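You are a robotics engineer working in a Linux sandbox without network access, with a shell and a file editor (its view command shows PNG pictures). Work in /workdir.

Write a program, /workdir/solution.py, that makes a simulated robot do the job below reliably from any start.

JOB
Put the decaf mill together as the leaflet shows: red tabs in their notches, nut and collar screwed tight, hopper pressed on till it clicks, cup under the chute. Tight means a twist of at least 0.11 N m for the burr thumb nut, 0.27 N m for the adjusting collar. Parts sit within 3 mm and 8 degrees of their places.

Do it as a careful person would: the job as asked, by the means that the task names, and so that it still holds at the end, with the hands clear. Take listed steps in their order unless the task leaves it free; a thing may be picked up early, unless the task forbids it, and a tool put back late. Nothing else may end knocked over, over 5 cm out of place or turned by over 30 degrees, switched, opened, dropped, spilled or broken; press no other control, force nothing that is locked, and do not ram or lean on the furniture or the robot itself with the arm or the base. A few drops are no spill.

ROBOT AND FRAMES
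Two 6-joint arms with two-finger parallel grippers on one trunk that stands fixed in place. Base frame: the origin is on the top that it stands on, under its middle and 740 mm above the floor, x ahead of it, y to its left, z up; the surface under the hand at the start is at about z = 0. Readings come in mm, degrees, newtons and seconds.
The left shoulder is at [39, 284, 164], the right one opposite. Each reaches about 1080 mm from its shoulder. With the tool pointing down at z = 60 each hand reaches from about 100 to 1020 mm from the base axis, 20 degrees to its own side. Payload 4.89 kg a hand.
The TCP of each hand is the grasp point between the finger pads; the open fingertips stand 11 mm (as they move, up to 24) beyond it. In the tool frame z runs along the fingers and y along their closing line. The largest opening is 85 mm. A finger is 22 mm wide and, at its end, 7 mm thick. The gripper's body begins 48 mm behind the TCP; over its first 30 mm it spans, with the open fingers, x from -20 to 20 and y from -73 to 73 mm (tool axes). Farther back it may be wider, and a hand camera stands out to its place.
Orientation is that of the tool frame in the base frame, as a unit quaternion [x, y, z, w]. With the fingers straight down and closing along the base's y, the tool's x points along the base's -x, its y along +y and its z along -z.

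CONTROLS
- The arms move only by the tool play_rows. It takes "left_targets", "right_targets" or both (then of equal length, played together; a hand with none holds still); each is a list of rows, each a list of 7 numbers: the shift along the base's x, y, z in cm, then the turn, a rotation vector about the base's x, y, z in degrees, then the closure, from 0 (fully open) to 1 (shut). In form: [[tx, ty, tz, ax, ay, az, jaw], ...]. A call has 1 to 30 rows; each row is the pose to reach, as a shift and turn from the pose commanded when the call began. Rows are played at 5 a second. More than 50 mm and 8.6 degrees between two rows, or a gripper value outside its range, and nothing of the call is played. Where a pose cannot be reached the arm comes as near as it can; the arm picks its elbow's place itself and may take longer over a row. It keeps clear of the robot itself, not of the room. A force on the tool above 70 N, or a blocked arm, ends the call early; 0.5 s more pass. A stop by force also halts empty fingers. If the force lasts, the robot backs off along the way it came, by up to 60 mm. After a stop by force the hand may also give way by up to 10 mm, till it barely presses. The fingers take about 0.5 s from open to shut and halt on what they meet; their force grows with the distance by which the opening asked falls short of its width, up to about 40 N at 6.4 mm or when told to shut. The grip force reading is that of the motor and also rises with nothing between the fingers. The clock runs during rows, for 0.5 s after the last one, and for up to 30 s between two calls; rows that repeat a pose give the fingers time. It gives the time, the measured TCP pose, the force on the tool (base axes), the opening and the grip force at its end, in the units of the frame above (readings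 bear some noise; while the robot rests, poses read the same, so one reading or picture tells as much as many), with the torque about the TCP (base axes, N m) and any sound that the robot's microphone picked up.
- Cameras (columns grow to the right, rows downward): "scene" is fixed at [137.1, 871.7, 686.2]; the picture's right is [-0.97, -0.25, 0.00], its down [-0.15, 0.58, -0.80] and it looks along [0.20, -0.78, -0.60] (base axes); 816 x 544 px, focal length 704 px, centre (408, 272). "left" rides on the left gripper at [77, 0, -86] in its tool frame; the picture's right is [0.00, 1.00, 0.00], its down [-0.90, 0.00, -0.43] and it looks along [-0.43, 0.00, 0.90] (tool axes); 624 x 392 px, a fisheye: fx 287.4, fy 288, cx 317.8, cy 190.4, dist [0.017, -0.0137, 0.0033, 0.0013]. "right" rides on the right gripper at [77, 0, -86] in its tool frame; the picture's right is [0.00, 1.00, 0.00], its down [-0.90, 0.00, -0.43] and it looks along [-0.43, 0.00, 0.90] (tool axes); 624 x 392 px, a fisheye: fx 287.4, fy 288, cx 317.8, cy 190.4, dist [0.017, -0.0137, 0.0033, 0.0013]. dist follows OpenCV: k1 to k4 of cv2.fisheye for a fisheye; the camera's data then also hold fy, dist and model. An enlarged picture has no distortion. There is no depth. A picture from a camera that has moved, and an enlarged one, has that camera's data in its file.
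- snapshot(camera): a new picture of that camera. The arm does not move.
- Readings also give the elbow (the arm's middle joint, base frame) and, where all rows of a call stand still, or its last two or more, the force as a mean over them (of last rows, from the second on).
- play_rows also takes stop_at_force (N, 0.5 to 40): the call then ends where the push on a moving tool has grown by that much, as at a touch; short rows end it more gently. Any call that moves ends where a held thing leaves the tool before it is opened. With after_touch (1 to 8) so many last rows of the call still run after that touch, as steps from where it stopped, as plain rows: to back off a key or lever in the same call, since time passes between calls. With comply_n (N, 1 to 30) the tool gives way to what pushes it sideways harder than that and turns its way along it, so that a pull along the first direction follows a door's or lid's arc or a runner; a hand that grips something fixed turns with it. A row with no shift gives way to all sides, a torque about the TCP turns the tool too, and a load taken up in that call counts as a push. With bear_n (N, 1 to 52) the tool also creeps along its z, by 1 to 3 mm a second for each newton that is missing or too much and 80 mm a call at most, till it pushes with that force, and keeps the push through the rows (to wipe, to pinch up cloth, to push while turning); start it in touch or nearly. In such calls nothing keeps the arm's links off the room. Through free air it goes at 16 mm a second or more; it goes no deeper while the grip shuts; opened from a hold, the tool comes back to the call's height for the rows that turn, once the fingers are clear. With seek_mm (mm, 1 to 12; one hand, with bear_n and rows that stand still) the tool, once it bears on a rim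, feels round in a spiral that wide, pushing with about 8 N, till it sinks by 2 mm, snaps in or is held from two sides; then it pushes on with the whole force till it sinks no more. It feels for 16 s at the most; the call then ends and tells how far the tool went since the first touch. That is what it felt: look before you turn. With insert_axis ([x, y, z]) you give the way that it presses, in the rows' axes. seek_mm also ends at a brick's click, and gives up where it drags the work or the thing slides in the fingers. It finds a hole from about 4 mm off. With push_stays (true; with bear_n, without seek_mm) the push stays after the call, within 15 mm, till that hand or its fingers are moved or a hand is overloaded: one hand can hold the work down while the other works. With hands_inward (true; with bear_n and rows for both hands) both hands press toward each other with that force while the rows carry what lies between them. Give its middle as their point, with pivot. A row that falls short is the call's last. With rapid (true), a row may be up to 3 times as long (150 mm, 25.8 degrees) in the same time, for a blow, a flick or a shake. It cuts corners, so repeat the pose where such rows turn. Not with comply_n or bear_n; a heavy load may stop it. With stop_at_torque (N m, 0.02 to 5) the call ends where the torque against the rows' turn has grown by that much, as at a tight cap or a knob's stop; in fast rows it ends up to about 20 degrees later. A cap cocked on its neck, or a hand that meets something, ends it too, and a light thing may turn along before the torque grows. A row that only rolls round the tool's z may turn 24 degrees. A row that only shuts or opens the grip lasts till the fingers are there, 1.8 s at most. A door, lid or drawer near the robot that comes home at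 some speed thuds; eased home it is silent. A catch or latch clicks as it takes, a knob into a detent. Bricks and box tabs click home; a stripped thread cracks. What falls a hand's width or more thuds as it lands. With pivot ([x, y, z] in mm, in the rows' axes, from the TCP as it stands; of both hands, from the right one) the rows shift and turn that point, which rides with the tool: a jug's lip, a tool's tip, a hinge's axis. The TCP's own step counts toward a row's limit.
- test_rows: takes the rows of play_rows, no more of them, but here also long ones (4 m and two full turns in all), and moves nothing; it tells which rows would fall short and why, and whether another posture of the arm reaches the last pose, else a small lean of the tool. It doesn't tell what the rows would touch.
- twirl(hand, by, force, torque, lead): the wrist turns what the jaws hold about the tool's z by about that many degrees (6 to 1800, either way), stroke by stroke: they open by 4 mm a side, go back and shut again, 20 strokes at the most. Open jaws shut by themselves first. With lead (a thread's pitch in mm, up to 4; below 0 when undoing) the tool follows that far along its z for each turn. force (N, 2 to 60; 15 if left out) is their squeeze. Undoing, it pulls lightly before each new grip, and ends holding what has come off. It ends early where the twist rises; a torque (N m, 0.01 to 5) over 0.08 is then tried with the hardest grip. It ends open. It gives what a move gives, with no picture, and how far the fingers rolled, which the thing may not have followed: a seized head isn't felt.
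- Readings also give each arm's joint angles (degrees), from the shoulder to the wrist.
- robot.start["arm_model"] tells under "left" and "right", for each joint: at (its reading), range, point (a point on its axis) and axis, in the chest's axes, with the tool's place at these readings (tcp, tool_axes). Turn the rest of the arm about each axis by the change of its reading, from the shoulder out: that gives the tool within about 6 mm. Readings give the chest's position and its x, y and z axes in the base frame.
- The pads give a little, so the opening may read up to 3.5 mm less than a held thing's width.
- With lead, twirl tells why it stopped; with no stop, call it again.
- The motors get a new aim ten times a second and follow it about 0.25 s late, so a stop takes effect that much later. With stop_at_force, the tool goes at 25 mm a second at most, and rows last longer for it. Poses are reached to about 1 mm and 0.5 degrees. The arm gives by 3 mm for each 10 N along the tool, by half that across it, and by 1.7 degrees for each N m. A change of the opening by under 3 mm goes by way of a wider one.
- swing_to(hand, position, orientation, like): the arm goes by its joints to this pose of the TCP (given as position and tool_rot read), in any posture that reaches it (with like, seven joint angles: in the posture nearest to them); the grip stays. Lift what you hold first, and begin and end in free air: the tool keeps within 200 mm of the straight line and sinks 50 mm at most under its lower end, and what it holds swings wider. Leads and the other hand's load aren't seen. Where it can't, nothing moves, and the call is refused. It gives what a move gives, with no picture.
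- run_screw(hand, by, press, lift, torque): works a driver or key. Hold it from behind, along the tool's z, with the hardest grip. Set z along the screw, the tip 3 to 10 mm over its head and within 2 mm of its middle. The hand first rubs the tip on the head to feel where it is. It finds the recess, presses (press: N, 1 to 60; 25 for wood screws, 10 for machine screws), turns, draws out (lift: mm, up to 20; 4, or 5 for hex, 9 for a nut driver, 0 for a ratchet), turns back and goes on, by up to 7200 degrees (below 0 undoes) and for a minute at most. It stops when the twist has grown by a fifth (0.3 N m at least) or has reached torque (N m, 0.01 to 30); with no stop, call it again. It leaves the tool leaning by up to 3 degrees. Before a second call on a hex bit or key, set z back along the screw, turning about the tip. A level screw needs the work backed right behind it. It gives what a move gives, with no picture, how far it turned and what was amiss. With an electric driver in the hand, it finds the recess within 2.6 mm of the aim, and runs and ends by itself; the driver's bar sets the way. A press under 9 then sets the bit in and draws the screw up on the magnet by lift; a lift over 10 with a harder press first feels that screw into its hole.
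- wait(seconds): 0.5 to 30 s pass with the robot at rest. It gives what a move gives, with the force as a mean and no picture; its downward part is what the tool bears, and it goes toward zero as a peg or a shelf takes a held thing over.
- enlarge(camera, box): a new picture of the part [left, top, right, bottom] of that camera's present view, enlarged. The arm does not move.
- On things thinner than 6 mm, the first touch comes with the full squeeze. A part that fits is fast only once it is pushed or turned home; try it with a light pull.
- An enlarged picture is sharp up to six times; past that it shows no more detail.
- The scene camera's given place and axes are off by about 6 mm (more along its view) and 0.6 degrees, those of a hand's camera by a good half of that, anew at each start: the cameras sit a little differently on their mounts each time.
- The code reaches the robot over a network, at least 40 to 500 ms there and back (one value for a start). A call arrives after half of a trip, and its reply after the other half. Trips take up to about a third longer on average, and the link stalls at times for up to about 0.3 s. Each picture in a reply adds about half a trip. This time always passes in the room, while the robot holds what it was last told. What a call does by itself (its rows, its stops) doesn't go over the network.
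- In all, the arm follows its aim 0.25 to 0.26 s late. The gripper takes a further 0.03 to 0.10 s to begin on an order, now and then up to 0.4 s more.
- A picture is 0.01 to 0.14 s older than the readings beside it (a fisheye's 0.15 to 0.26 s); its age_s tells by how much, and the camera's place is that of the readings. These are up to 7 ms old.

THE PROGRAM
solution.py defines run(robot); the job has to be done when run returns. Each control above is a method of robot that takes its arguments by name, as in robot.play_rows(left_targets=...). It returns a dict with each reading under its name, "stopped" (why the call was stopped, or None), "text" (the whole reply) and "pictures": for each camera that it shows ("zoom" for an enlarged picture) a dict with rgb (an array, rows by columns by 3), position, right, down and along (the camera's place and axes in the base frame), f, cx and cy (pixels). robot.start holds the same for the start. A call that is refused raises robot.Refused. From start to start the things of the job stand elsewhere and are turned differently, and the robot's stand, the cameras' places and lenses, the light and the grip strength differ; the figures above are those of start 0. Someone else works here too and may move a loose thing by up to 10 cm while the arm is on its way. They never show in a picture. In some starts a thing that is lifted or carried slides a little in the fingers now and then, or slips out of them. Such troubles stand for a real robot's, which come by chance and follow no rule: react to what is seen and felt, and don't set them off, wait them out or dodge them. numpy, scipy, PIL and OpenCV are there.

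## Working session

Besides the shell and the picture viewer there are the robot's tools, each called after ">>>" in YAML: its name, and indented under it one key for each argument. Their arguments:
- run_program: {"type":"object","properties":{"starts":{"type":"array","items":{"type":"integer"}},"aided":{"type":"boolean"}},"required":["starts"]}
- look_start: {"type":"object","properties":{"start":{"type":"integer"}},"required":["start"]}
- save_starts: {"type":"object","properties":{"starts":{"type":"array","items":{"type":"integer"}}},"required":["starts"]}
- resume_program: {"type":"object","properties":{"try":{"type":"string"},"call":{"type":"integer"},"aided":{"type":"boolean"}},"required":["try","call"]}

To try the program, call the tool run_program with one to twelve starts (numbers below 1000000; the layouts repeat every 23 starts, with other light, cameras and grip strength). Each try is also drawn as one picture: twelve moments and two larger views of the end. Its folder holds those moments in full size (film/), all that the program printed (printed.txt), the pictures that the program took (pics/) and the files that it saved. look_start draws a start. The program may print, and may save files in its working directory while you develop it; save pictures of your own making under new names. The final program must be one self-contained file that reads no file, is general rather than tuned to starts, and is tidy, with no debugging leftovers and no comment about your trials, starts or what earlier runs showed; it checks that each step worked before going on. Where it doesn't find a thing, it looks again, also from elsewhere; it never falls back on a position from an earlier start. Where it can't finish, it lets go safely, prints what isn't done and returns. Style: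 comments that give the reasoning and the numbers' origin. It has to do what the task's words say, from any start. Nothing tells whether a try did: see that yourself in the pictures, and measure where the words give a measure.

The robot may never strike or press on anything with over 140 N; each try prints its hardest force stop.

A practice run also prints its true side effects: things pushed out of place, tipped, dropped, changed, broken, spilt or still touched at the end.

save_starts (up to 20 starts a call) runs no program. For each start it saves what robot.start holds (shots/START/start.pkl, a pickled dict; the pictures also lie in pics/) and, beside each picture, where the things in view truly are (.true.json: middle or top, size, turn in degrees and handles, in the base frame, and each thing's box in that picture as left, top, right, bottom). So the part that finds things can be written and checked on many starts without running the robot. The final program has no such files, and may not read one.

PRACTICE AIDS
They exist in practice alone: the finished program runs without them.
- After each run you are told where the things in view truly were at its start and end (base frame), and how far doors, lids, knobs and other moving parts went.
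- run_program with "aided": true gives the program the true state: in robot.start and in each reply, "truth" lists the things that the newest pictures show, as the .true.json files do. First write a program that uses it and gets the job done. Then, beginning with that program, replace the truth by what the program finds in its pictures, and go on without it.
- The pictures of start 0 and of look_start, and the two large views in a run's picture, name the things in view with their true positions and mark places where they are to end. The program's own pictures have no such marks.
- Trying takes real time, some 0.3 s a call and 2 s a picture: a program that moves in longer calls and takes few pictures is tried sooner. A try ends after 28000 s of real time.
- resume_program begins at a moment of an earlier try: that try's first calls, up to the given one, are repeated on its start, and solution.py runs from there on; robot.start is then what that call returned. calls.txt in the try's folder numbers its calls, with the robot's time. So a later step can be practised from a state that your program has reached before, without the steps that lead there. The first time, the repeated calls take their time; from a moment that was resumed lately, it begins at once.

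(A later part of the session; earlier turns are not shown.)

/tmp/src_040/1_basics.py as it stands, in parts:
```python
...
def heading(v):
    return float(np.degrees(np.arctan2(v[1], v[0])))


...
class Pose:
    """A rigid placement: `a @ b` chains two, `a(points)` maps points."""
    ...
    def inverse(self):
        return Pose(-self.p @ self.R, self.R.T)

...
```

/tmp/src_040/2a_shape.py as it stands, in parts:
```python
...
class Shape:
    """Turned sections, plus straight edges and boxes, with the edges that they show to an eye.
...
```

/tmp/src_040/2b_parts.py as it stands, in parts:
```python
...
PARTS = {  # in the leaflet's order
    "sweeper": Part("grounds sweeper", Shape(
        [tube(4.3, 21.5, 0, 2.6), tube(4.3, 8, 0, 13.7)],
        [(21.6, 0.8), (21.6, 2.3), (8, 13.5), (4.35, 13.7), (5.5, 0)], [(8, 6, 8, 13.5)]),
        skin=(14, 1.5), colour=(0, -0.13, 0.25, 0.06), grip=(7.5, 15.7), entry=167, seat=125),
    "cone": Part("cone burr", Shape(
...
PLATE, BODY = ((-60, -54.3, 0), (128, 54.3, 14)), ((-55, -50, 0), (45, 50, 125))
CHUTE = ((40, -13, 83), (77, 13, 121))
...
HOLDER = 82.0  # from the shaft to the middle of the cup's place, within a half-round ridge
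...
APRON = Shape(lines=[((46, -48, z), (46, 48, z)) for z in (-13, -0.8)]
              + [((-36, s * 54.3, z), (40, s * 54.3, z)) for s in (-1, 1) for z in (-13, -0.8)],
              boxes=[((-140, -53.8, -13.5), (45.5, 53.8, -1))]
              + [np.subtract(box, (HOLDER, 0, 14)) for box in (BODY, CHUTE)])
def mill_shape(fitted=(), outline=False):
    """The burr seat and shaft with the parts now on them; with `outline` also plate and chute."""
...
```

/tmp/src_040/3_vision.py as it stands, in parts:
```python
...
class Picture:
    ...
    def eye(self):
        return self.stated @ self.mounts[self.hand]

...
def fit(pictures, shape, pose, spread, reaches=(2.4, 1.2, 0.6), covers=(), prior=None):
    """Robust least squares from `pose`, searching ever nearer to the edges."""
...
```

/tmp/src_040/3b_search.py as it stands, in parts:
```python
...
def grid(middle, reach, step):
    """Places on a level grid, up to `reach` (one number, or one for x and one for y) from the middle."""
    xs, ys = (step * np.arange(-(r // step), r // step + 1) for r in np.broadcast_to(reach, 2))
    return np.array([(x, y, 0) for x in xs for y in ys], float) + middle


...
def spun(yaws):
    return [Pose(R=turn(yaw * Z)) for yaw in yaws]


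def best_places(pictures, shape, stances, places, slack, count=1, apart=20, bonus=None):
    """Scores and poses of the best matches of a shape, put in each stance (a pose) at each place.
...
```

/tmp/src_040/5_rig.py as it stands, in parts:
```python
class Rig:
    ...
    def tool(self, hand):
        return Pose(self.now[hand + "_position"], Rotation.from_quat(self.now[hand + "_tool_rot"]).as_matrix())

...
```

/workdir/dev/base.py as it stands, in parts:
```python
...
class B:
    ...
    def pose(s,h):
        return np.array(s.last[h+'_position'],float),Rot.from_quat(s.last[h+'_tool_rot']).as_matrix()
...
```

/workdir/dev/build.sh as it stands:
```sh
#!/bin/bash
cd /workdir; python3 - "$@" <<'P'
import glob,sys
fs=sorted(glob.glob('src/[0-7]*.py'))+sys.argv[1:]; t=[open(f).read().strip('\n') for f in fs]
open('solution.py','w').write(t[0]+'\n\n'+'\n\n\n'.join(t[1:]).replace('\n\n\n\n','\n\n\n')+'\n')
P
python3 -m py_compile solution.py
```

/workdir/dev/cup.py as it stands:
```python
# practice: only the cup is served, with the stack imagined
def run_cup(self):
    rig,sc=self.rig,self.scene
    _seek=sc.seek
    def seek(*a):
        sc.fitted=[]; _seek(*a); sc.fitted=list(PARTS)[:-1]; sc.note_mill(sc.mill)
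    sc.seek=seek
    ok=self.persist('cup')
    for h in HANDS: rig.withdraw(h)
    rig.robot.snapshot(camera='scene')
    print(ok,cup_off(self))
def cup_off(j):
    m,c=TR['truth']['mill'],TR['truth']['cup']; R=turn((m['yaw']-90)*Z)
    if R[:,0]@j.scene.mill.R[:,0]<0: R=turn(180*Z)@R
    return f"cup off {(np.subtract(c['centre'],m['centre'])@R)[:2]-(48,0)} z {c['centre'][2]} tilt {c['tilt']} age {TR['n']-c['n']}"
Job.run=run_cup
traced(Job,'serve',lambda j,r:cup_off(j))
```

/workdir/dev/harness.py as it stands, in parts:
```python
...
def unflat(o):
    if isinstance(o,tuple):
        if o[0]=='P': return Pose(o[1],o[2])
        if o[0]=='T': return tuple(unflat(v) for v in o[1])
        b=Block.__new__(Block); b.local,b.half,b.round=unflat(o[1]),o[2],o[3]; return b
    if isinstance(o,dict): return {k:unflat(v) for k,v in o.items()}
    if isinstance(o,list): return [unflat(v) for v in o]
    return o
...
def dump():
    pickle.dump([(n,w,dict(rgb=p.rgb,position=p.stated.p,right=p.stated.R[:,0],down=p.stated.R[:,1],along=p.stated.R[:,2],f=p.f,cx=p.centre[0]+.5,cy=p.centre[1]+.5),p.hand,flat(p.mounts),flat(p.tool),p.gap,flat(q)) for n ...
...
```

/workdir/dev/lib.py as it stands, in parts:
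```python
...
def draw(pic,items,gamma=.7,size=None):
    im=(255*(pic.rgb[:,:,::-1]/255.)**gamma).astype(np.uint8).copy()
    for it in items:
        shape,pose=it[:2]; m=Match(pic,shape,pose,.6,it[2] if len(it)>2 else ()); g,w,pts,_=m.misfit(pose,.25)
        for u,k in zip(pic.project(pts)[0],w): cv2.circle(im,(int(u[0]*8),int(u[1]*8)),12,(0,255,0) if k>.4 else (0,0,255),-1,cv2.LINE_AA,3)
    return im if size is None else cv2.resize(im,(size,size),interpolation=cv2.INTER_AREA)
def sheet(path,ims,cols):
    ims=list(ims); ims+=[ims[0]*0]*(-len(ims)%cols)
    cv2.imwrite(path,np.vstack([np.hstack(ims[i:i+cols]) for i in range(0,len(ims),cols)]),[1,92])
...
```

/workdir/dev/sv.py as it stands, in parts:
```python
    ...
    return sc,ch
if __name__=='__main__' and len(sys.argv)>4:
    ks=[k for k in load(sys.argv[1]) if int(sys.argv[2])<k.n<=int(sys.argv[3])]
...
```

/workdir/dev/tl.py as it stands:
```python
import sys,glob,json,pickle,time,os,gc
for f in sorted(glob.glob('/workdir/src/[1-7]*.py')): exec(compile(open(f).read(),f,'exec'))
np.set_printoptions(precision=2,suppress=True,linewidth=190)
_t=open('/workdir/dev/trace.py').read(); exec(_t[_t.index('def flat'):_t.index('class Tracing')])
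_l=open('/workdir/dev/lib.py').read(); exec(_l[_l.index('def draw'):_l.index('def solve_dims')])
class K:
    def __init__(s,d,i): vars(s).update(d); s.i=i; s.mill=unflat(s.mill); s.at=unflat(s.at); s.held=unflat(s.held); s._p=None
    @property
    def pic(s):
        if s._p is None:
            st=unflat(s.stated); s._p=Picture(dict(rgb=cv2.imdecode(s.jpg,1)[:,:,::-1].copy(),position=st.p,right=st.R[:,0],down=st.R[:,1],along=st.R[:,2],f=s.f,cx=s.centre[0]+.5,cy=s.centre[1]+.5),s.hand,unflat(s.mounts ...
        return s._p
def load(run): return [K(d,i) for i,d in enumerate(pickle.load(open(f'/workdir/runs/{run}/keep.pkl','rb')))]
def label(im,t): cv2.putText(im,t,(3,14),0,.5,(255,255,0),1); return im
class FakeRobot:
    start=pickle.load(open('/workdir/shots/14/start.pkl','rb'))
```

```bash
cd /workdir; dev/build.sh; sed -i "s/    rig.robot.snapshot(camera='scene')/    rig.robot.seen(rig.robot.r.snapshot(camera='scene'))/" dev/cup.py; for r in runs/041_*; do echo $r; grep -E "= mount|= mill|= held|probe|cup off|= True|= False|!!|= cup|merit" $r/log.txt | cut -c1-230 | grep -v "= True \["; done; sed -n '/> serve/,$p' runs/041_start2350/log.txt | cut -c1-200
```

```text
runs/041_start13
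   0    0.0 ===== cup0
  38   51.1       = mount [0.8 2.2 5. ] [-0.7  3.  -1.8]/10 mill [426.1 -65.6   0. ] head -1.7 err [ 0.1 -0.6] dyaw 0.3 sup 0.64 0.64 0.38 0.35 0.32 0.62 [1.6s]
  60   88.0       = mount [ 3.8 -5.1  8.7] [-0.1  1.6  0.3]/10 mill [426.1 -65.6  -0. ] head -1.6 err [ 0.1 -0.6] dyaw 0.4 sup 0.58 0.35 0.31 0.30 0.31 0.63 [1.6s]
  60   88.0     = mill [426.1 -65.6  -0. ] head -1.6 err [ 0.1 -0.6] dyaw 0.4 boards 2 chances [array([176., -98.,   0.]), array([ 21.6, 552.1,   4.7])]
  66  103.0     = cup foot [177.2 -98.4   0. ] tilt 0.0 err [ 0.2 -0.4 -0.5] truetilt 0 age 0 sup 0.57 0.50 0.59 0.47 0.49 0.57 [2.1s]
  66  103.0     = right local [-2.2 -2.2 49.5] lean 18 merit 5.9 [1.7s]
  72  115.1     = cup foot [176.9 -98.5   0. ] tilt 0.0 err [-0.1 -0.5 -0.5] truetilt 0 age 0 sup 0.55 0.42 0.45 0.52 0.42 0.56 [1.6s]
  72  115.1     = right local [-2.2 -2.2 49.5] lean 18 merit 10.9 [1.5s]
  78  129.7     = cup foot [177.  -98.6   0. ] tilt 0.0 err [ 0.  -0.6 -0.5] truetilt 0 age 0 sup 0.81 0.60 [0.1s]
  82  136.9   = held [11.9  0.  48.1] axis [-30.7   0.  -95.2] | cup foot [177.2 -98.8  -0. ] tilt 0.4 err [-0.7  0.1 -0.5] truetilt 0 age 0 [5.0s]
  88  149.9       = mill [427.  -67.6   0. ] head 0.1 err [ 1.  -1.5] dyaw 2.1 sup 0.45 [0.5s]
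  89  149.9       = held [11.5 -0.2 48.3] axis [-30.5   0.4 -95.2] | cup foot [536.1 -87.3 136.3] tilt 12.3 err [ 0.1 -0.1  0.2] truetilt 12 age 0 sup 0.79 0.78 0.79 0.78 [0.1s]
  92  156.1       = held [11.4 -0.3 48.5] axis [-30.6   0.5 -95.2] | cup foot [537.8 -66.7 118.7] tilt 0.4 err [-0.3  0.2  0.2] truetilt 1 age 0 sup 0.78 0.78 0.78 0.49 [0.1s]
  98  168.3   = cup off [0.  0.7] z 42.0 tilt 0 age 0 [1.1s]
 100  170.8 probe from [81.2 -0.1 17.1] cup off [0.  0.7] z 45.0 tilt 0 age 0
 102  174.2 probe to [79.   0.5 16.6] F [ 1.8 -1.7 -0.5] cup off [-2.   0.6] z 44.0 tilt 0 age 0
 110  183.4   = True 0.76:[-1.  -0.1 -0.2]/0.6 true cup foot [509.  -67.4  14. ] tilt 0.0 err [ 1.  -0.4 -0.5] truetilt 0 age 0 [0.1s]
runs/041_start2319
   0    0.0 ===== cup0
  39   51.3       = mount [ 1.4  0.2 -0.5] [-3.8  3.1 -1.1]/10 mill [265.6  46.5  -0. ] head 3.4 err [-0.4  0.5] dyaw 0.4 sup 0.48 0.64 0.64 0.43 0.38 0.61 [1.6s]
  61   87.9       = mount [-1.2 -1.5 -0.2] [-2.6  2.3 -0.2]/10 mill [265.8  46.5  -0. ] head 3.5 err [-0.3  0.6] dyaw 0.5 sup 0.61 0.61 0.61 0.39 0.40 0.60 [1.6s]
  61   87.9     = mill [265.8  46.5  -0. ] head 3.5 err [-0.3  0.6] dyaw 0.5 boards 2 chances [array([ 122., -206.,    8.])]
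  68  108.1     = cup foot [ 121.6 -205.9    8. ] tilt 0.0 err [-0.4  0.1 -0.5] truetilt 0 age 0 sup 0.51 0.42 0.35 0.42 0.44 0.51 [1.7s]
  68  108.1     = right local [-0.8  3.  49.5] lean 18 merit 6.3 [1.7s]
  74  118.3     = cup foot [ 121.7 -206.     8. ] tilt 0.0 err [-0.3  0.  -0.5] truetilt 0 age 0 sup 0.54 0.47 0.68 0.50 0.66 0.54 [1.9s]
  74  118.3     = right local [-0.8  3.  49.5] lean 18 merit 11.3 [1.5s]
  80  129.4     = cup foot [ 121.8 -206.1    8. ] tilt 0.0 err [-0.2 -0.1 -0.5] truetilt 0 age 0 sup 0.77 0.70 [0.1s]
  85  137.7   = held [12.3  0.  49.5] axis [-31.   -0.  -95.1] | cup foot [ 121.7 -206.1    8. ] tilt 0.1 err [-0.3 -0.1 -0.5] truetilt 0 age 0 [5.2s]
  90  147.9       = mill [267.   47.2   0. ] head 3.6 err [1.  1.4] dyaw 0.6 sup 0.62 [0.4s]
  91  147.9       = held [12.2  0.1 49.7] axis [-30.9  -0.1 -95.1] | cup foot [373.5  58.7 181.1] tilt 3.0 err [ 0.2 -0.7 -0.4] truetilt 3 age 0 sup 0.64 0.64 0.64 0.42 [0.2s]
  95  159.7       = held [12.2  0.2 49.8] axis [-31.1  -0.1 -95. ] | cup foot [379.9  55.1 120.6] tilt 0.1 err [-0.1  0.1 -0.9] truetilt 0 age 0 sup 0.72 0.72 0.75 0.72 [0.2s]
 100  171.4   = cup off [2.1 1.4] z 42.0 tilt 0 age 0 [0.9s]
 102  173.8 probe from [82.4 -0.6 15.8] cup off [2.1 1.4] z 44.0 tilt 1 age 0
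 104  178.0 probe to [78.3 -0.7 16.1] F [-0.6 -0.4 -0.9] cup off [-1.9  1.6] z 44.0 tilt 0 age 0
 112  187.5   = True 0.73:[-0.8  0.3 -0.5]/0.6 true cup foot [348.9  52.4  14. ] tilt 0.0 err [-0.1  0.4 -0.5] truetilt 0 age 0 [0.1s]
runs/041_start2325
   0    0.0 ===== cup0
  39   55.4       = mount [ 2.6  6.7 -1. ] [ 0.4 -0.7  4.6]/10 mill [379.1 -39.4   0. ] head 178.1 err [ 0.1 -0.3] dyaw 0.1 sup 0.66 0.66 0.66 0.66 0.38 0.60 [1.7s]
  61   94.5       = mount [0.8 3.9 1.2] [-3.5  0.4 -1.5]/10 mill [379.2 -39.5  -0. ] head 178.1 err [ 0.2 -0.4] dyaw 0.1 sup 0.55 0.55 0.55 0.37 0.35 0.57 [1.8s]
  61   94.5     = mill [379.2 -39.5  -0. ] head 178.1 err [ 0.2 -0.4] dyaw 0.1 boards 2 chances [array([ 322., -170.,    8.])]
  67  112.5     = cup foot [ 322.3 -170.     8. ] tilt 0.0 err [ 0.3  0.  -0.5] truetilt 0 age 0 sup 0.60 0.60 0.59 0.60 0.47 0.61 [1.6s]
  67  112.5     = right local [-3.  -0.8 49.5] lean 18 merit 6.3 [1.6s]
  73  124.9     = cup foot [ 322.3 -170.     8. ] tilt 0.0 err [ 0.3  0.  -0.5] truetilt 0 age 0 sup 0.61 0.60 0.59 0.61 0.39 0.60 [1.7s]
  73  124.9     = right local [-3.  -0.8 49.5] lean 18 merit 11.3 [1.6s]
  79  138.8     = cup foot [ 322.3 -169.9    8. ] tilt 0.0 err [ 0.3  0.1 -0.5] truetilt 0 age 0 sup 0.73 0.62 [0.1s]
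  84  147.2   = held [12.3 -0.  48.8] axis [-30.9  -0.  -95.1] | cup foot [ 322.3 -169.9    8. ] tilt 0.2 err [ 0.3  0.2 -0.5] truetilt 0 age 0 [5.0s]
  89  153.8       = mill [380.1 -40.    0. ] head 178.1 err [ 1.1 -0.8] dyaw 0.1 sup 0.76 [0.2s]
  90  153.8       = held [12.3  0.1 49.2] axis [-30.5  -0.3 -95.2] | cup foot [259.6 -48.8 132.8] tilt 12.0 err [ 0.3  0.5 -0.3] truetilt 12 age 0 sup 0.70 0.70 0.70 0.70 [0.2s]
  93  159.3       = held [12.2  0.1 49.4] axis [-30.2  -0.5 -95.3] | cup foot [268.  -37.1 119.5] tilt 0.2 err [ 0.9 -0.1 -1. ] truetilt 0 age 0 sup 0.74 0.74 0.46 0.74 [0.2s]
 101  173.9   = cup off [ 0.  -0.3] z 42.0 tilt 0 age 0 [0.8s]
 103  176.4 probe from [83.3 -0.1 15.5] cup off [1.  0.7] z 44.0 tilt 0 age 0
 105  180.2 probe to [80.2 -0.3 16.5] F [ 0.4 -0.2 -0.7] cup off [-3.   0.6] z 45.0 tilt 0 age 0
 113  190.3   = True 0.68:[ 0.5 -1.5 -0.9]/0.8 true cup foot [298.2 -37.2  14. ] tilt 0.0 err [ 2.2 -1.2 -0.5] truetilt 0 age 0 [0.1s]
runs/041_start2335
   0    0.0 ===== cup0
  38   43.8       = mount [-1.1  2.3  0.5] [ 0.7 -0.4 -3.2]/10 mill [240.5  -7.1   0. ] head 7.3 err [0.3 0.3] dyaw 0.3 sup 0.51 0.72 0.72 0.38 0.38 0.63 [1.6s]
  60   76.7       = mount [-1.6 -3.4 -0.4] [-0.6 -0.2  0.7]/10 mill [240.7  -7.    0. ] head 7.5 err [0.4 0.5] dyaw 0.5 sup 0.49 0.65 0.65 0.39 0.40 0.60 [1.7s]
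  60   76.7     = mill [240.7  -7.    0. ] head 7.5 err [0.4 0.5] dyaw 0.5 boards 2 chances [array([ 292., -172.,    8.])]
  66   92.0     = cup foot [ 291.8 -171.     8. ] tilt 0.0 err [-0.2  0.  -0.5] truetilt 0 age 0 sup 0.59 0.56 0.55 0.59 0.55 0.57 [1.8s]
  66   92.0     = right local [-2.7 -1.5 49.5] lean 18 merit 6.3 [1.6s]
  72  103.4     = cup foot [ 291.4 -171.     8. ] tilt 0.0 err [-0.6  0.  -0.5] truetilt 0 age 0 sup 0.60 0.62 0.49 0.43 0.41 0.61 [2.1s]
  72  103.4     = right local [-2.7 -1.5 49.5] lean 18 merit 11.3 [1.8s]
  78  116.3     = cup foot [ 291.5 -170.9    8. ] tilt 0.0 err [-0.5  0.1 -0.5] truetilt 0 age 0 sup 0.74 0.64 [0.1s]
  84  124.3   = held [12.9 -0.  48.6] axis [-31.4  -0.  -95. ] | cup foot [ 291.4 -170.8    8. ] tilt 0.2 err [-0.7 -0.7 -0.5] truetilt 0 age 0 [5.6s]
  89  131.6       = mill [242.   -7.4   0. ] head 7.3 err [ 1.7 -0.1] dyaw 0.3 sup 0.63 [0.3s]
  90  131.6       = held [12.8  0.  48.4] axis [-31.2  -0.2 -95. ] | cup foot [353.2 -14.1 130.7] tilt 11.9 err [ 0.1  0.  -0.4] truetilt 12 age 0 sup 0.72 0.69 0.69 0.69 [0.1s]
  93  137.1       = held [12.9  0.  48.4] axis [-31.3  -0.2 -95. ] | cup foot [354.8   7.  120. ] tilt 0.4 err [-0.4 -0.   0.5] truetilt 0 age 0 sup 0.73 0.73 0.73 0.45 [0.2s]
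  98  147.4   = cup off [ 2.4 -0.1] z 42.0 tilt 0 age 0 [0.8s]
 100  149.6 probe from [81.6  0.7 17. ] cup off [1.5 1. ] z 44.0 tilt 0 age 0
 102  153.1 probe to [78.5  0.7 17.7] F [0.8 1.2 0.9] cup off [-1.6  0.3] z 45.0 tilt 0 age 0
 110  162.3   = True 0.77:[1.1 0.6 0.1]/0.7 true cup foot [323.3   3.1  14. ] tilt 0.0 err [-1.7 -0.9 -0.5] truetilt 0 age 0 [0.1s]
runs/041_start2350
   0    0.0 ===== cup0
  38   47.8       = mount [-0.6  2.1  2.8] [1.3 0.6 1.7]/10 mill [497.4 -14.2   0. ] head 6.9 err [ 0.2 -0.1] dyaw -0.1 sup 0.64 0.64 0.37 0.37 0.30 0.60 [1.7s]
  60   85.3       = mount [ 0.4  0.9 -2.9] [-1.1  2.1  1. ]/10 mill [497.5 -14.1   0. ] head 7.0 err [0.3 0. ] dyaw 0.0 sup 0.39 0.48 0.48 0.24 0.25 0.56 [1.7s]
  60   85.3     = mill [497.5 -14.1   0. ] head 7.0 err [0.3 0. ] dyaw 0.0 boards 2 chances [array([300., -40.,   0.]), array([732.8, 112. ,  12.7])]
  66  103.1     = cup foot [299.2 -40.8   0. ] tilt 0.0 err [ 0.2  0.2 -0.5] truetilt 0 age 0 sup 0.54 0.55 0.55 0.51 0.56 0.55 [1.7s]
  66  103.1     = left local [-2.2  2.2 49.5] lean 18 merit -1.3 [1.5s]
  73  120.3     = cup foot [299.4 -40.9   0. ] tilt 0.0 err [ 0.4  0.1 -0.5] truetilt 0 age 0 sup 0.62 0.60 0.51 0.62 0.42 0.63 [1.6s]
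  73  120.3     = left local [-2.2  2.2 49.5] lean 18 merit 3.7 [1.4s]
  79  131.4     = cup foot [299.5 -40.9   0. ] tilt 0.0 err [ 0.5  0.1 -0.5] truetilt 0 age 0 sup 0.71 0.64 [0.1s]
  84  139.1   = held [12.9  0.  48.6] axis [-31.7  -0.  -94.9] | cup foot [299.3 -41.1   0. ] tilt 0.3 err [-0.6  0.1 -0.5] truetilt 0 age 0 [4.7s]
  89  149.0       = mill [500.1 -13.9   0. ] head 7.3 err [2.8 0.4] dyaw 0.3 sup 0.52 [0.4s]
  90  149.0       = held [12.7  0.1 48.9] axis [-31.4  -0.3 -94.9] | cup foot [603.7   5.6 183.1] tilt 3.2 err [0.4 0.1 0.5] truetilt 3 age 0 sup 0.72 0.72 0.50 0.72 [0.2s]
  93  153.1       = held [12.6  0.2 49.1] axis [-31.4  -0.5 -95. ] | cup foot [577.   42.4 121.8] tilt 0.2 err [-0.  -0.5  0.3] truetilt 0 age 0 sup 0.76 0.76 0.75 0.76 [0.2s]
  97  164.0   = cup off [2.5 0.9] z 42.0 tilt 0 age 0 [0.9s]
  99  166.3 probe from [80.3  0.9 16.2] cup off [1.5 1. ] z 44.0 tilt 0 age 0
 101  170.3 probe to [77.1  0.5 16.8] F [ 1.1 -0.5 -0.1] cup off [-1.6  0.3] z 44.0 tilt 0 age 0
 109  180.0   = True 0.70:[-0.  -1.  -0.4]/0.6 true cup foot [581.5  -3.5  14. ] tilt 0.0 err [-0.5  0.5 -0.5] truetilt 0 age 0 [0.1s]
runs/041_start2365
   0    0.0 ===== cup0
  39   56.6       = mount [-3.  -2.6  4.3] [ 3.6 -1.3  1.7]/10 mill [265.9  46.5  -0. ] head 3.6 err [-0.1  0.6] dyaw 0.6 sup 0.45 0.65 0.65 0.36 0.30 0.59 [1.7s]
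  61   94.8       = mount [ 3.  -3.4  2. ] [ 2.5  0.2 -2.6]/10 mill [265.9  46.5  -0. ] head 3.4 err [-0.1  0.5] dyaw 0.4 sup 0.63 0.63 0.62 0.41 0.40 0.61 [1.7s]
  61   94.8     = mill [265.9  46.5  -0. ] head 3.4 err [-0.1  0.5] dyaw 0.4 boards 2 chances [array([ 111.2, -206. ,    4.7])]
  68  116.1     = cup foot [ 121.7 -206.     8. ] tilt 0.0 err [-0.3  0.  -0.5] truetilt 0 age 0 sup 0.47 0.33 0.31 0.48 0.51 0.47 [2.0s]
  68  116.1     = right local [-0.8  3.  49.5] lean 18 merit 6.3 [1.6s]
  74  127.1     = cup foot [ 122.1 -206.2    8. ] tilt 0.0 err [ 0.1 -0.2 -0.5] truetilt 0 age 0 sup 0.53 0.45 0.66 0.48 0.66 0.53 [1.5s]
  74  127.1     = right local [-0.8  3.  49.5] lean 18 merit 11.3 [1.5s]
  80  138.4     = cup foot [ 122.1 -206.3    8. ] tilt 0.0 err [ 0.1 -0.3 -0.5] truetilt 0 age 0 sup 0.74 0.70 [0.1s]
  85  147.0   = held [12.6  0.  48.2] axis [-30.9   0.  -95.1] | cup foot [ 121.8 -206.4    8. ] tilt 0.0 err [-0.2 -0.4 -0.5] truetilt 0 age 0 [4.7s]
  90  157.5       = mill [268.2  47.    0. ] head 3.7 err [2.1 1.2] dyaw 0.7 sup 0.63 [0.4s]
  91  157.5       = held [12.4  0.  48.5] axis [-30.7   0.1 -95.2] | cup foot [373.5  60.9 182.5] tilt 3.2 err [ 0.3 -0.6 -0.1] truetilt 3 age 0 sup 0.65 0.65 0.47 0.65 [0.2s]
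  95  169.7       = held [12.4  0.1 48.7] axis [-30.8   0.  -95.1] | cup foot [378.6  54.9 119.8] tilt 0.0 err [-0.4 -0.1 -0.7] truetilt 0 age 0 sup 0.71 0.71 0.62 0.74 [0.2s]
 100  181.7   = cup off [2.1 1.4] z 42.0 tilt 0 age 0 [0.9s]
 102  184.4 probe from [81.2 -0.1 15.5] cup off [2.1 1.4] z 44.0 tilt 0 age 0
 104  188.9 probe to [76.9 -0.5 16.9] F [-0.5  0.2 -0.9] cup off [-1.9  1.6] z 45.0 tilt 0 age 0
 112  199.3   = True 0.77:[-0.7  0.3 -0.7]/0.6 true cup foot [350.   52.3  14. ] tilt 0.0 err [ 0.   0.3 -0.5] truetilt 0 age 0 [0.1s]
  86  142.1 > serve
  86  142.1   > serve
  86  142.1     > look_at_holder left
  86  142.1       > make_way left
  87  147.9       . play_ l 24  p [603.8   6.1 233.5] F [ 0.8 -0.3 -0.6] gap 53.5  
  89  149.0       . zoom l 27
  89  149.0       = mill [500.1 -13.9   0. ] head 7.3 err [2.8 0.4] dyaw 0.3 sup 0.52 [0.4s]
  89  149.0     > look_in_hand
  90  149.0       . zoom l 28
  90  149.0       = held [12.7  0.1 48.9] axis [-31.4  -0.3 -94.9] | cup foot [603.7   5.6 183.1] tilt 3.2 err [0.4 0.1 0.5] truetilt 3 age 0 sup 0.72 0.72 0.50 0.72 [0.2s]
  90  149.0     > make_way left
  91  151.9     . play_ l 7  p [579.6  44.8 172.6] F [ 0.5  0.3 -0.4] gap 53.5  
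  91  151.9     > look_in_hand
  93  153.1       . zoom l 29
  93  153.1       = held [12.6  0.2 49.1] axis [-31.4  -0.5 -95. ] | cup foot [577.   42.4 121.8] tilt 0.2 err [-0.  -0.5  0.3] truetilt 0 age 0 sup 0.76 0.76 0.75 0.76 [0.2s]
  94  156.3     . play_ l 11 {'stop_at_force': 6} p [576.8  43.8 119.4] F [-0.3  0.5 -0.9] gap 53.5  
  95  158.9     . play_ l 10 {'stop_at_force': 6} p [579.4  44.2  72.7] F [ 1.   0.8 -1.6] gap 53.5  
  96  161.6     . play_ l 10 {'stop_at_force': 6} p [583.9  -1.6  73.8] F [-0.5  0.3 -0.6] gap 53.5  
  97  164.0     . play_ l 9 {'stop_at_force': 3} p [583.7  -1.4  64.6] F [-0.9 -0.1  0.3] gap 53.5 STOP stopped in row 9 (left hand): the force on the tool changed by as much as was asked; the command
  97  164.0     = foot [81.4  0.2 14.1] [0.9s]
  97  164.0   = cup off [2.5 0.9] z 42.0 tilt 0 age 0 [0.9s]
  98  165.1 . play_ l 2  p [582.5  -0.8  66.7] F [-0.3 -0.9  0.1] gap 53.5  
  99  166.3 . wait l 0 {'seconds': 0.6} p [582.5  -0.8  66.7] F [ 0.4 -1.3 -0.1] gap 53.5  
  99  166.3 probe from [80.3  0.9 16.2] cup off [1.5 1. ] z 44.0 tilt 0 age 0
 100  169.1 . play_ l 18 {'stop_at_force': 1.5} p [579.4  -1.5  67.3] F [ 0.3 -0.5  0. ] gap 53.5 STOP stopped in row 10 (left hand): the force on the tool changed by as much as was asked; the command
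 101  170.3 . wait l 0 {'seconds': 0.6} p [579.4  -1.6  67.3] F [ 1.2 -0.4 -0.1] gap 53.5  
 101  170.3 probe to [77.1  0.5 16.8] F [ 1.1 -0.5 -0.1] cup off [-1.6  0.3] z 44.0 tilt 0 age 0
 102  172.3 . play_ l 6  p [584.5  -2.   64.2] F [-0.4  0.7  2.6] gap 53.5  
 102  172.3 > let_go
 103  173.4   . play_ l 1  p [584.2  -2.   63.4] F [-0.3  0.4  0.3] gap 62.2  
 104  174.8   . play_ l 4  p [590.    2.   87.8] F [0.5 0.5 0.4] gap 62.2  
 105  176.1   . play_ l 3  p [589.2   2.2 130.1] F [0.1 0.1 0.2] gap 62.2  
 105  176.1 > inspect left cup
 106  177.2   . play_ l 1  p [589.1   2.2 130.4] F [-0.8 -0.7  0.4] gap 85.2  
 106  177.2   > make_way left
 107  178.9   . play_ l 5  p [601.8  30.  173.8] F [ 0.   0.4 -0.2] gap 85.2  
 109  180.0   . zoom l 30
 109  180.0   = True 0.70:[-0.  -1.  -0.4]/0.6 true cup foot [581.5  -3.5  14. ] tilt 0.0 err [-0.5  0.5 -0.5] truetilt 0 age 0 [0.1s]
 109  180.0 > withdraw left
 110  185.6   . play_ l 22  p [358.6 286.1 406.7] F [-0.7  0.3  0.5] gap 85.2  
 110  185.6 > withdraw right
 111  187.8   . play_ r 8  p [ 361.5 -289.4  408.7] F [ 0.  -0.8 -0.1] gap 85.1  
 112  187.8 Traceback (most recent call last):
  File "solution.py", line 2264, in run
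    try: job.run()
         ~~~~~~~^^
  File "solution.py", line 2278, in run_cup
    rig.robot.snapshot(camera='scene')
    ~~~~~~~~~~~~~~~~~~^^^^^^^^^^^^^^^^
  File "solution.py", line 2188, in g
    log('.',k[:5],h[0],len(rows),opt or '','p',np.array(r[h+'_position']),'F',np.array(r[h+'_force']),'gap',r[h+'_finger_gap'],'STOP '+r['stopped'] if r['stopped'] else '',' | '.join(ex)[:260])
                                                        ~^^^^^^^^^^^^^^^
KeyError: 'right_position'

 112  187.8 END
```

```bash
cd /workdir; cat > /tmp/h1.py <<'P'
exec(open('/workdir/dev/tl.py').read())
ims=[]
for run in sorted(glob.glob('/workdir/runs/041_*')):
    run=os.path.basename(run); ks=load(run); i=next(k.i for k in ks if 'look_at_holder' in k.why); k=ks[i]; mill=ks[i+1].mill
    print(run,(k.mill.inverse()@mill)(82*X)-82*X,heading(mill.R[:,0])-heading(k.mill.R[:,0]),'eye',mill.inverse()(k.pic.eye.p))
    ims.append(label(draw(k.pic,[(APRON,mill@Pose((82,0,14)))],.6),run))
sheet('/workdir/view/a.jpg',ims,3)
P
python3 /tmp/h1.py; cat src/4_kinematics.py
```

```text
041_start13 [0.87 0.49 0.  ] 1.6748831575318075 eye [ 126.83 -138.28  211.26]
041_start2319 [1.25 0.79 0.  ] 0.1502177279803072 eye [128.29 101.05 295.14]
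041_start2325 [-0.92  0.38  0.  ] -0.08123292723510644 eye [211.21  93.43 220.8 ]
041_start2335 [ 1.27 -0.82  0.  ] -0.14196819835653596 eye [ 160.09 -135.6   212.45]
041_start2350 [2.57 0.28 0.  ] 0.25154347445068304 eye [132.04  96.52 295.76]
041_start2365 [2.32 0.76 0.  ] 0.26049988934463686 eye [131.18 100.24 293.88]
# ---------------------------------------------------------------------------------------------
# The arms' geometry. The robot keeps clear of itself but not of the room, so paths are checked
# here. Lengths are those of robot.start["arm_model"]; the right arm mirrors the left one.
# Joints: base, shoulder, elbow, three of the wrist.
# ---------------------------------------------------------------------------------------------

BASE = np.array([60.0, 420.0, 164.0])
UPPER_ARM, FOREARM, WRIST, HAND = 425.0, 392.0, 100.0, 242.0
UPPER_ARM_SIDE, FOREARM_SIDE, WRIST_SIDE = 138.0, 7.0, 134.0  # offsets from the base axis
MIRROR = {"left": np.array([1.0, 1, 1]), "right": np.array([1.0, -1, 1])}
# The joints' ranges less 5 degrees; the middle wrist joint also keeps off its singular 0.
LOWEST = np.array([-165.0, -90, 12, -61, 18, -170])
HIGHEST = np.array([165.0, 107, 159, 268, 162, 170])


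def links(joints):
    """For rows of joint angles of a left arm: its sideways axis, joint centres and tool frames."""
    q = np.radians(np.atleast_2d(joints)).T[:, :, None]
    ahead = np.cos(q[0]) * X - np.sin(q[0]) * Y
    side = np.sin(q[0]) * X + np.cos(q[0]) * Y

    def leaning(a):
        return np.sin(a) * ahead + np.cos(a) * Z

    elbow = BASE + UPPER_ARM * leaning(q[1])
    wrist = elbow + FOREARM * leaning(q[1] + q[2])
    pitch = q[1] + q[2] - q[3] + np.pi / 2
    neck = leaning(pitch)
    palm = wrist - WRIST_SIDE * side + WRIST * neck
    z = np.sin(q[4]) * leaning(pitch + np.pi / 2) - np.cos(q[4]) * side
    x = -np.cos(q[5]) * neck + np.sin(q[5]) * np.cross(z, neck)
    return side, elbow, wrist, palm, palm + HAND * z, np.stack([x, np.cross(z, x), z], axis=-1)


def tool_at(hand, joints):
    place, axes = (part[0] for part in links(joints)[-2:])
    flip = MIRROR[hand]
    return Pose(place * flip, flip[:, None] * axes * flip)


def joints_for(hand, tool):
    """Joint angles for a tool pose, in the posture that the arms start in; None if out of reach."""
    flip = MIRROR[hand]
    x, _, z = (flip[:, None] * tool.R * flip).T
    palm = tool.p * flip - HAND * z - BASE
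    out = np.hypot(palm[0], palm[1])
    if out < WRIST_SIDE + 5:
        return None
    pan = np.arctan2(palm[1], palm[0]) + np.arcsin(WRIST_SIDE / out)
    ahead, side = np.array([np.cos(pan), np.sin(pan), 0]), np.array([-np.sin(pan), np.cos(pan), 0])
    neck = unit(np.cross(z, side))
    r, h = (palm - WRIST * neck) @ ahead, (palm - WRIST * neck) @ Z
    cosine = (r * r + h * h - UPPER_ARM ** 2 - FOREARM ** 2) / (2 * UPPER_ARM * FOREARM)
    if abs(cosine) > 1:
        return None
    bend = np.arccos(cosine)
    lean = np.arctan2(r, h) - np.arctan2(FOREARM * np.sin(bend), UPPER_ARM + FOREARM * cosine)
    pitch = np.arctan2(neck @ ahead, neck @ Z)
    q = np.degrees([-pan, lean, bend, lean + bend - pitch + np.pi / 2, np.arccos(np.clip(-z @ side, -1, 1)),
                    np.arctan2(x @ np.cross(z, neck), -x @ neck)])
    q[0], q[3] = wrap(q[0]), wrap(q[3] - 104) + 104
    return q if np.all((q >= LOWEST) & (q <= HIGHEST)) else None


def hand_balls(gap):
    """Balls (x, y, z, radius) in the tool frame that fill the gripper and its camera."""
    tip, inner = tip_reach(gap), gap / 2
    balls = [(0, 0, -140, 41), (0, 0, -112, 40), (78, 0, -92, 23), (50, 0, -108, 14), (-36, 0, -100, 22),
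             (0, 0, -68, 21)]
    for s in (-1, 1):
        balls += [(x, s * (inner + 3.5), tip - z, 3.6) for x in (-7.5, 0, 7.5) for z in (3.5, 10, 18)]
        balls += [(x, s * (inner + 7), tip - z, 7.2) for x in (-4, 4) for z in (13, 24, 34)]
        balls += [(x, s * (inner + 8), tip - 46, 11) for x in (-9, 9)]
        balls += [(0, s * (inner + 19), tip - 50, 13), (0, s * (47 + gap / 8), tip - 72, 15),
                  (0, s * (52 + gap / 12), -84, 15), (0, s * 22, -72, 22)]
    return np.array(balls, float)


def part_balls(name, pose):
    """Two rings of balls that fill a part."""
    shape = PARTS[name].shape
    size = min(shape.radius, shape.height / 2, 12)
    centres = np.vstack([circle(shape.radius - size, z, 10) for z in (size, shape.height - size)])
    return np.column_stack([pose(centres), np.full(len(centres), 1.3 * size)])


def arm_balls(hand, joints, carried):
    """Balls that fill the arm: centres (rows of joints, balls, 3), radii, and each one's link.

    Links: 0 shoulder, 1 upper arm, 2 elbow and forearm, 3 wrist, 4 what the tool frame carries."""
    side, elbow, wrist, palm, tcp, axes = links(joints)
    base, z = BASE + 0 * side, axes[:, :, 2]
    neck = wrist - WRIST_SIDE * side
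    rods = ((0, base - 120 * Z, base + 10 * Z, 64, 4),
            (0, base - 40 * side, base - 150 * side, 63, 4),
            (1, base - UPPER_ARM_SIDE * side, elbow - UPPER_ARM_SIDE * side, 56, 10),
            (2, elbow - 150 * side, elbow - 10 * side, 63, 4),
            (2, elbow - FOREARM_SIDE * side, wrist - FOREARM_SIDE * side, 45, 10),
            (3, wrist + 12 * side, neck, 44, 4),
            (3, neck - 0.2 * (palm - neck), palm, 44, 4),
            (3, palm - 20 * z, palm + 70 * z, 43, 3))
    centres = [a[:, None] + (b - a)[:, None] * np.linspace(0, 1, n)[:, None] for _, a, b, _, n in rods]
    centres.append(tcp[:, None] + np.einsum("nij,bj->nbi", axes, carried[:, :3] * MIRROR[hand]))
    radii = np.concatenate([[r] * n for *_, r, n in rods] + [carried[:, 3]])
    link = np.concatenate([[k] * n for k, *_, n in rods] + [[4] * len(carried)])
    return np.concatenate(centres, axis=1) * MIRROR[hand], radii, link


class Block:
    """An obstacle: a box between two corners or, with a `bore`, the tube that fits in it."""

    def __init__(self, pose, low, high, bore=None):
        self.local = (pose @ Pose(np.add(low, high) / 2)).inverse()
        self.half, self.bore = np.subtract(high, low) / 2, bore

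    def distance(self, points):
        """How far points are outside of it; below zero within."""
        local = self.local(points)
        q = np.abs(local) - self.half
        if self.bore is not None:
            radius = np.hypot(local[..., 0], local[..., 1])
            q = np.stack([radius - self.half[0], self.bore - radius, q[..., 2]], axis=-1)
        return np.linalg.norm(np.maximum(q, 0), axis=-1) + np.minimum(q.max(axis=-1), 0)


def drum(pose, radius, top, foot=0, bore=-np.inf):
    return Block(pose, (-radius, -radius, foot), (radius, radius, top), bore)


# The camera mast on the trunk: foot, bracket, leaning pole and head.
MAST = [drum(Pose(), 52, 95),
        Block(Pose(), (-105, -29, 85), (70, 29, 116)),
        drum(Pose((5, 0, 110), turn(-12.5 * Y)), 22, 720),
        Block(Pose(), (-200, -70, 780), (-60, 70, 950))]
FEET = [drum(Pose((60, side * 420, 0)), 76, 40) for side in (-1, 1)]
```

View /workdir/view/a.jpg

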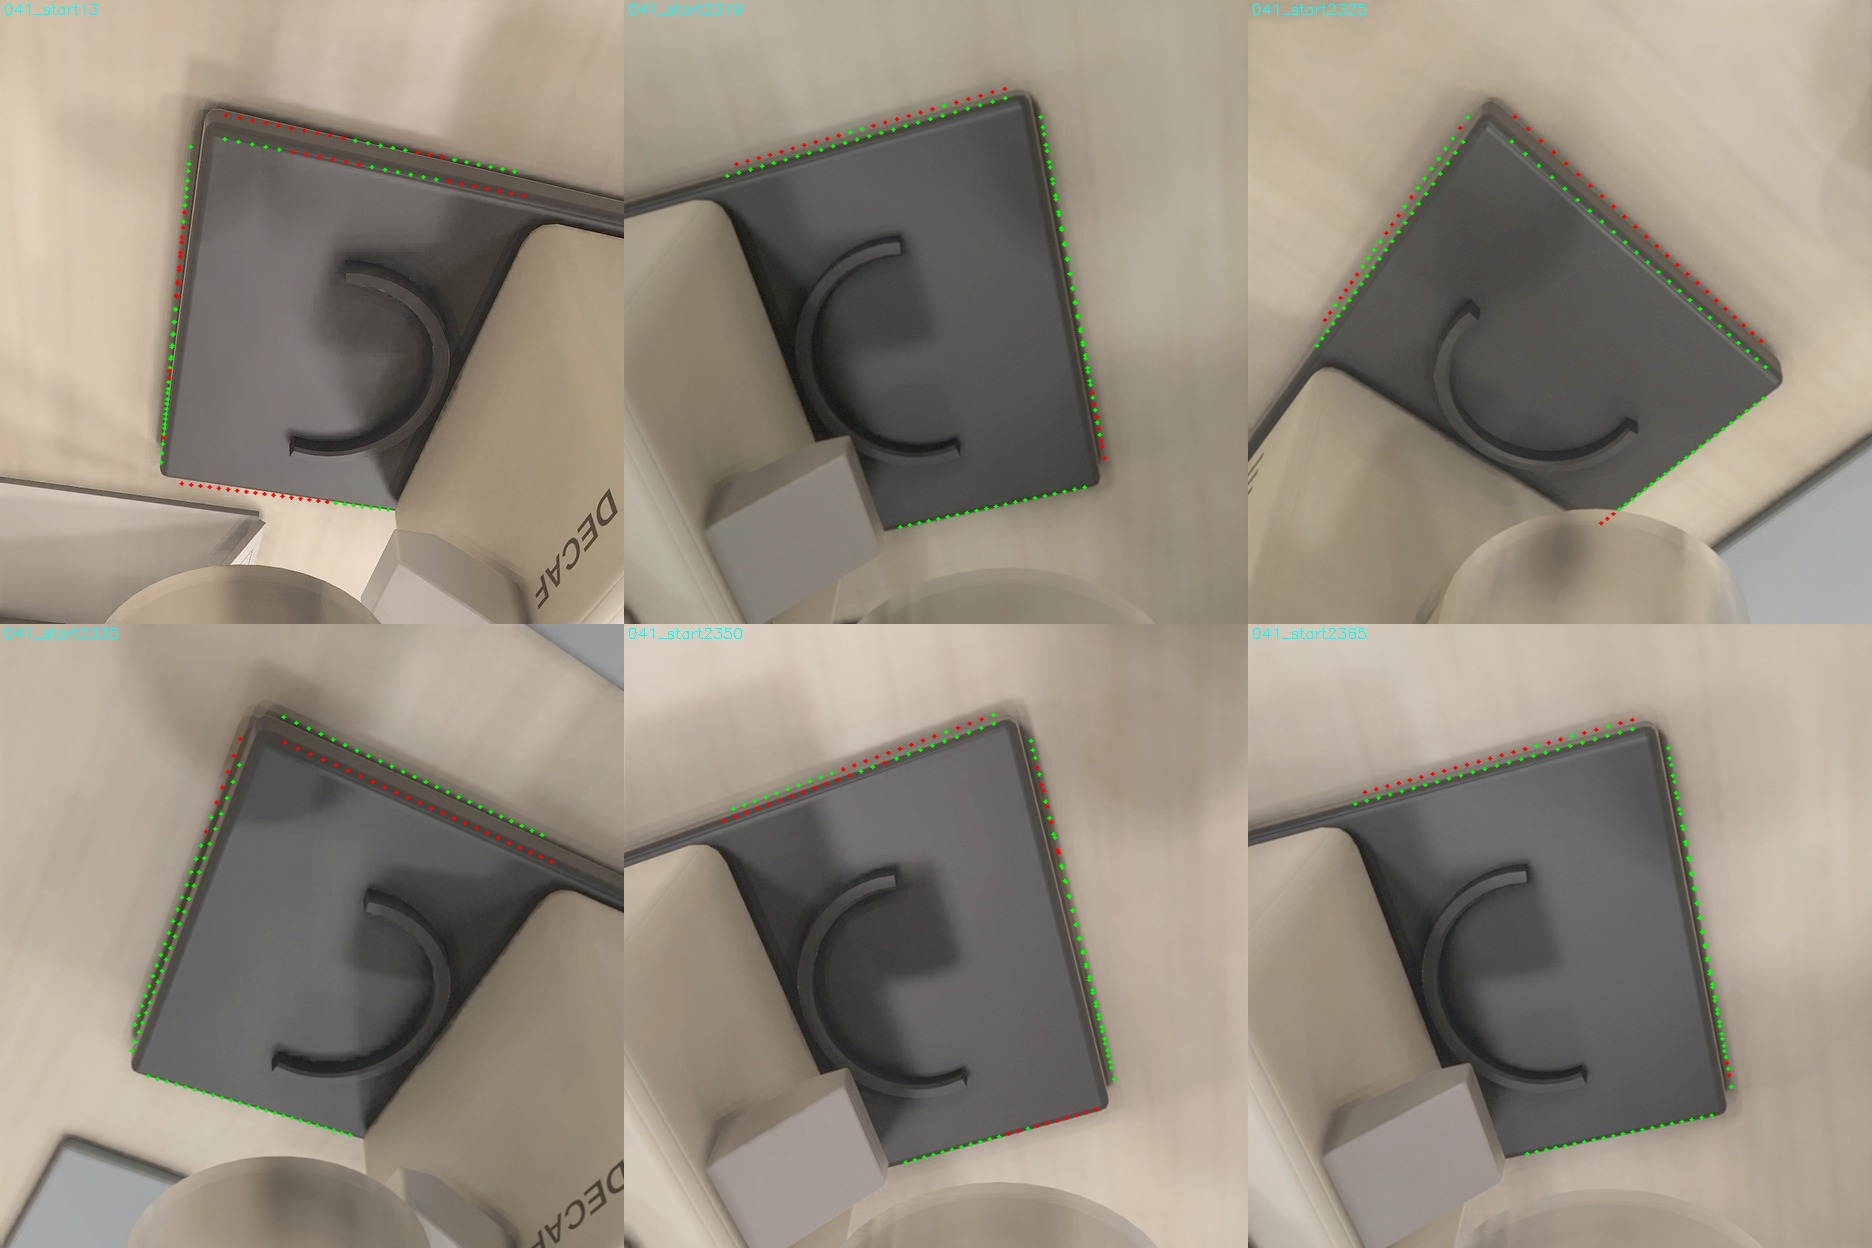

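```bash
cd /workdir; cat > /tmp/h2.py <<'P'
exec(open('/workdir/dev/tl.py').read())
out=[]
for f in sorted(glob.glob('/workdir/runs/*/keep.pkl')):
    run=f.split('/')[-2]
    try: raw=pickle.load(open(f,'rb'))
    except Exception as e: continue
    for i,d in enumerate(raw):
        if 'look_at_holder' in d['why'] and i+1<len(raw):
            out.append((run,d,raw[i+1]['mill']))
    del raw
pickle.dump(out,open('/tmp/holder.pkl','wb')); print(len(out),[o[0] for o in out],sum('mill' in o[1]['truth'] for o in out))
P
time python3 /tmp/h2.py
cat > /tmp/h3.py <<'P'
exec(open('/workdir/dev/tl.py').read())
data=[(run,K(d,0),unflat(m)) for run,d,m in pickle.load(open('/tmp/holder.pkl','rb'))]
def arcs(r,z,span=100,step=10):
    a=np.radians(np.arange(180-span,180+span+.1,step)); P=np.column_stack([r*np.cos(a),r*np.sin(a),z+0*a]); return list(zip(P,P[1:]))
BOX=[np.subtract(box, (HOLDER, 0, 14)) for box in (BODY, CHUTE)]
def measure(k,shape,slack=1,yaws=(0,),sy=.01):
    place=k.mill@Pose((82,0,14)); p=k.pic
    covers=[(mill_shape(k.fitted),k.mill),(PARTS['cup'].shape,p.tool@k.held[1])]
    rough=best_places([p],shape,[place@t for t in spun(yaws)],grid((0,0,0),8,1),slack)[0][1]
    return place,fit([p],shape,rough,[2,2,.1,.01,.01,sy],(1.6,1,.7),covers)
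if __name__=='__main__':
  for ri,ro,z in [(28.4,31.5,6),(28.1,31.5,6),(28.7,31.5,6),(28.4,31.8,6),(28.4,31.2,6),(28.4,32.1,6),(28.4,31.5,5),(28.4,31.5,7)]:
    sh=Shape(lines=arcs(ri,z)+arcs(ro,z),boxes=BOX); R=[]
    for run,k,m in data[-24:]:
        place,f=measure(k,sh); R.append([*(place.inverse()(f.pose.p))[:2],f.support])
    R=np.array(R); print(ri,ro,z,R.mean(0),R.std(0),np.abs(R).max(0),R[:,2].min())
P
time python3 /tmp/h3.py
```

```text
Traceback (most recent call last):
  File "/tmp/h2.py", line 8, in <module>
    if 'look_at_holder' in d['why'] and i+1<len(raw):
                           ~^^^^^^^
TypeError: tuple indices must be integers or slices, not str

real	0m0.469s
user	0m0.549s
sys	0m0.052s
Traceback (most recent call last):
  File "/tmp/h3.py", line 2, in <module>
    data=[(run,K(d,0),unflat(m)) for run,d,m in pickle.load(open('/tmp/holder.pkl','rb'))]
                                                            ~~~~^^^^^^^^^^^^^^^^^^^^^^^^
FileNotFoundError: [Errno 2] No such file or directory: '/tmp/holder.pkl'

real	0m0.377s
user	0m0.493s
sys	0m0.059s
```

```bash
cd /workdir; sed -i "s/if 'look_at_holder' in d\['why'\]/if isinstance(d,dict) and 'look_at_holder' in d.get('why','')/" /tmp/h2.py; time python3 /tmp/h2.py && time python3 /tmp/h3.py
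```

```text
35 ['028_start11', '028_start13', '028_start2', '028_start2', '028_start2', '028_start7', '029_start54', '029_start55', '029_start56', '029_start58', '029_start61', '029_start62', '029_start63', '029_start64', '029_start65', '029_start67', '031_start100', '031_start102', '031_start104', '031_start107', '031_start109', '031_start111', '031_start114', '031_start93', '031_start93', '034_start13', '034_start9', '039_start14', '039_start9', '041_start13', '041_start2319', '041_start2325', '041_start2335', '041_start2350', '041_start2365'] 35
28.4 31.5 6 [0.47 1.01 0.4 ] [0.95 1.98 0.1 ] [1.97 4.66 0.55] 0.23990613064198357
28.1 31.5 6 [0.4  0.96 0.43] [0.92 2.03 0.08] [1.85 6.21 0.57] 0.2713389579032135
28.7 31.5 6 [0.21 0.67 0.42] [1.03 2.02 0.14] [2.38 4.6  0.72] 0.24852841431434783
28.4 31.8 6 [0.72 1.06 0.41] [0.74 2.24 0.09] [2.07 6.69 0.64] 0.24009370629969476
28.4 31.2 6 [0.48 0.81 0.42] [0.86 2.03 0.12] [1.92 4.51 0.7 ] 0.28143777157079025
28.4 32.1 6 [0.61 0.98 0.44] [0.99 2.15 0.08] [2.52 6.74 0.6 ] 0.29906228186840766
28.4 31.5 5 [0.21 0.86 0.43] [0.78 2.   0.09] [1.61 6.86 0.56] 0.2553906249279435
28.4 31.5 7 [0.67 1.17 0.41] [0.85 2.29 0.1 ] [2.48 5.29 0.58] 0.25028384365351275
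real	0m5.438s
user	0m1.225s
sys	0m0.708s

real	0m4.596s
user	0m4.420s
sys	0m0.264s
```

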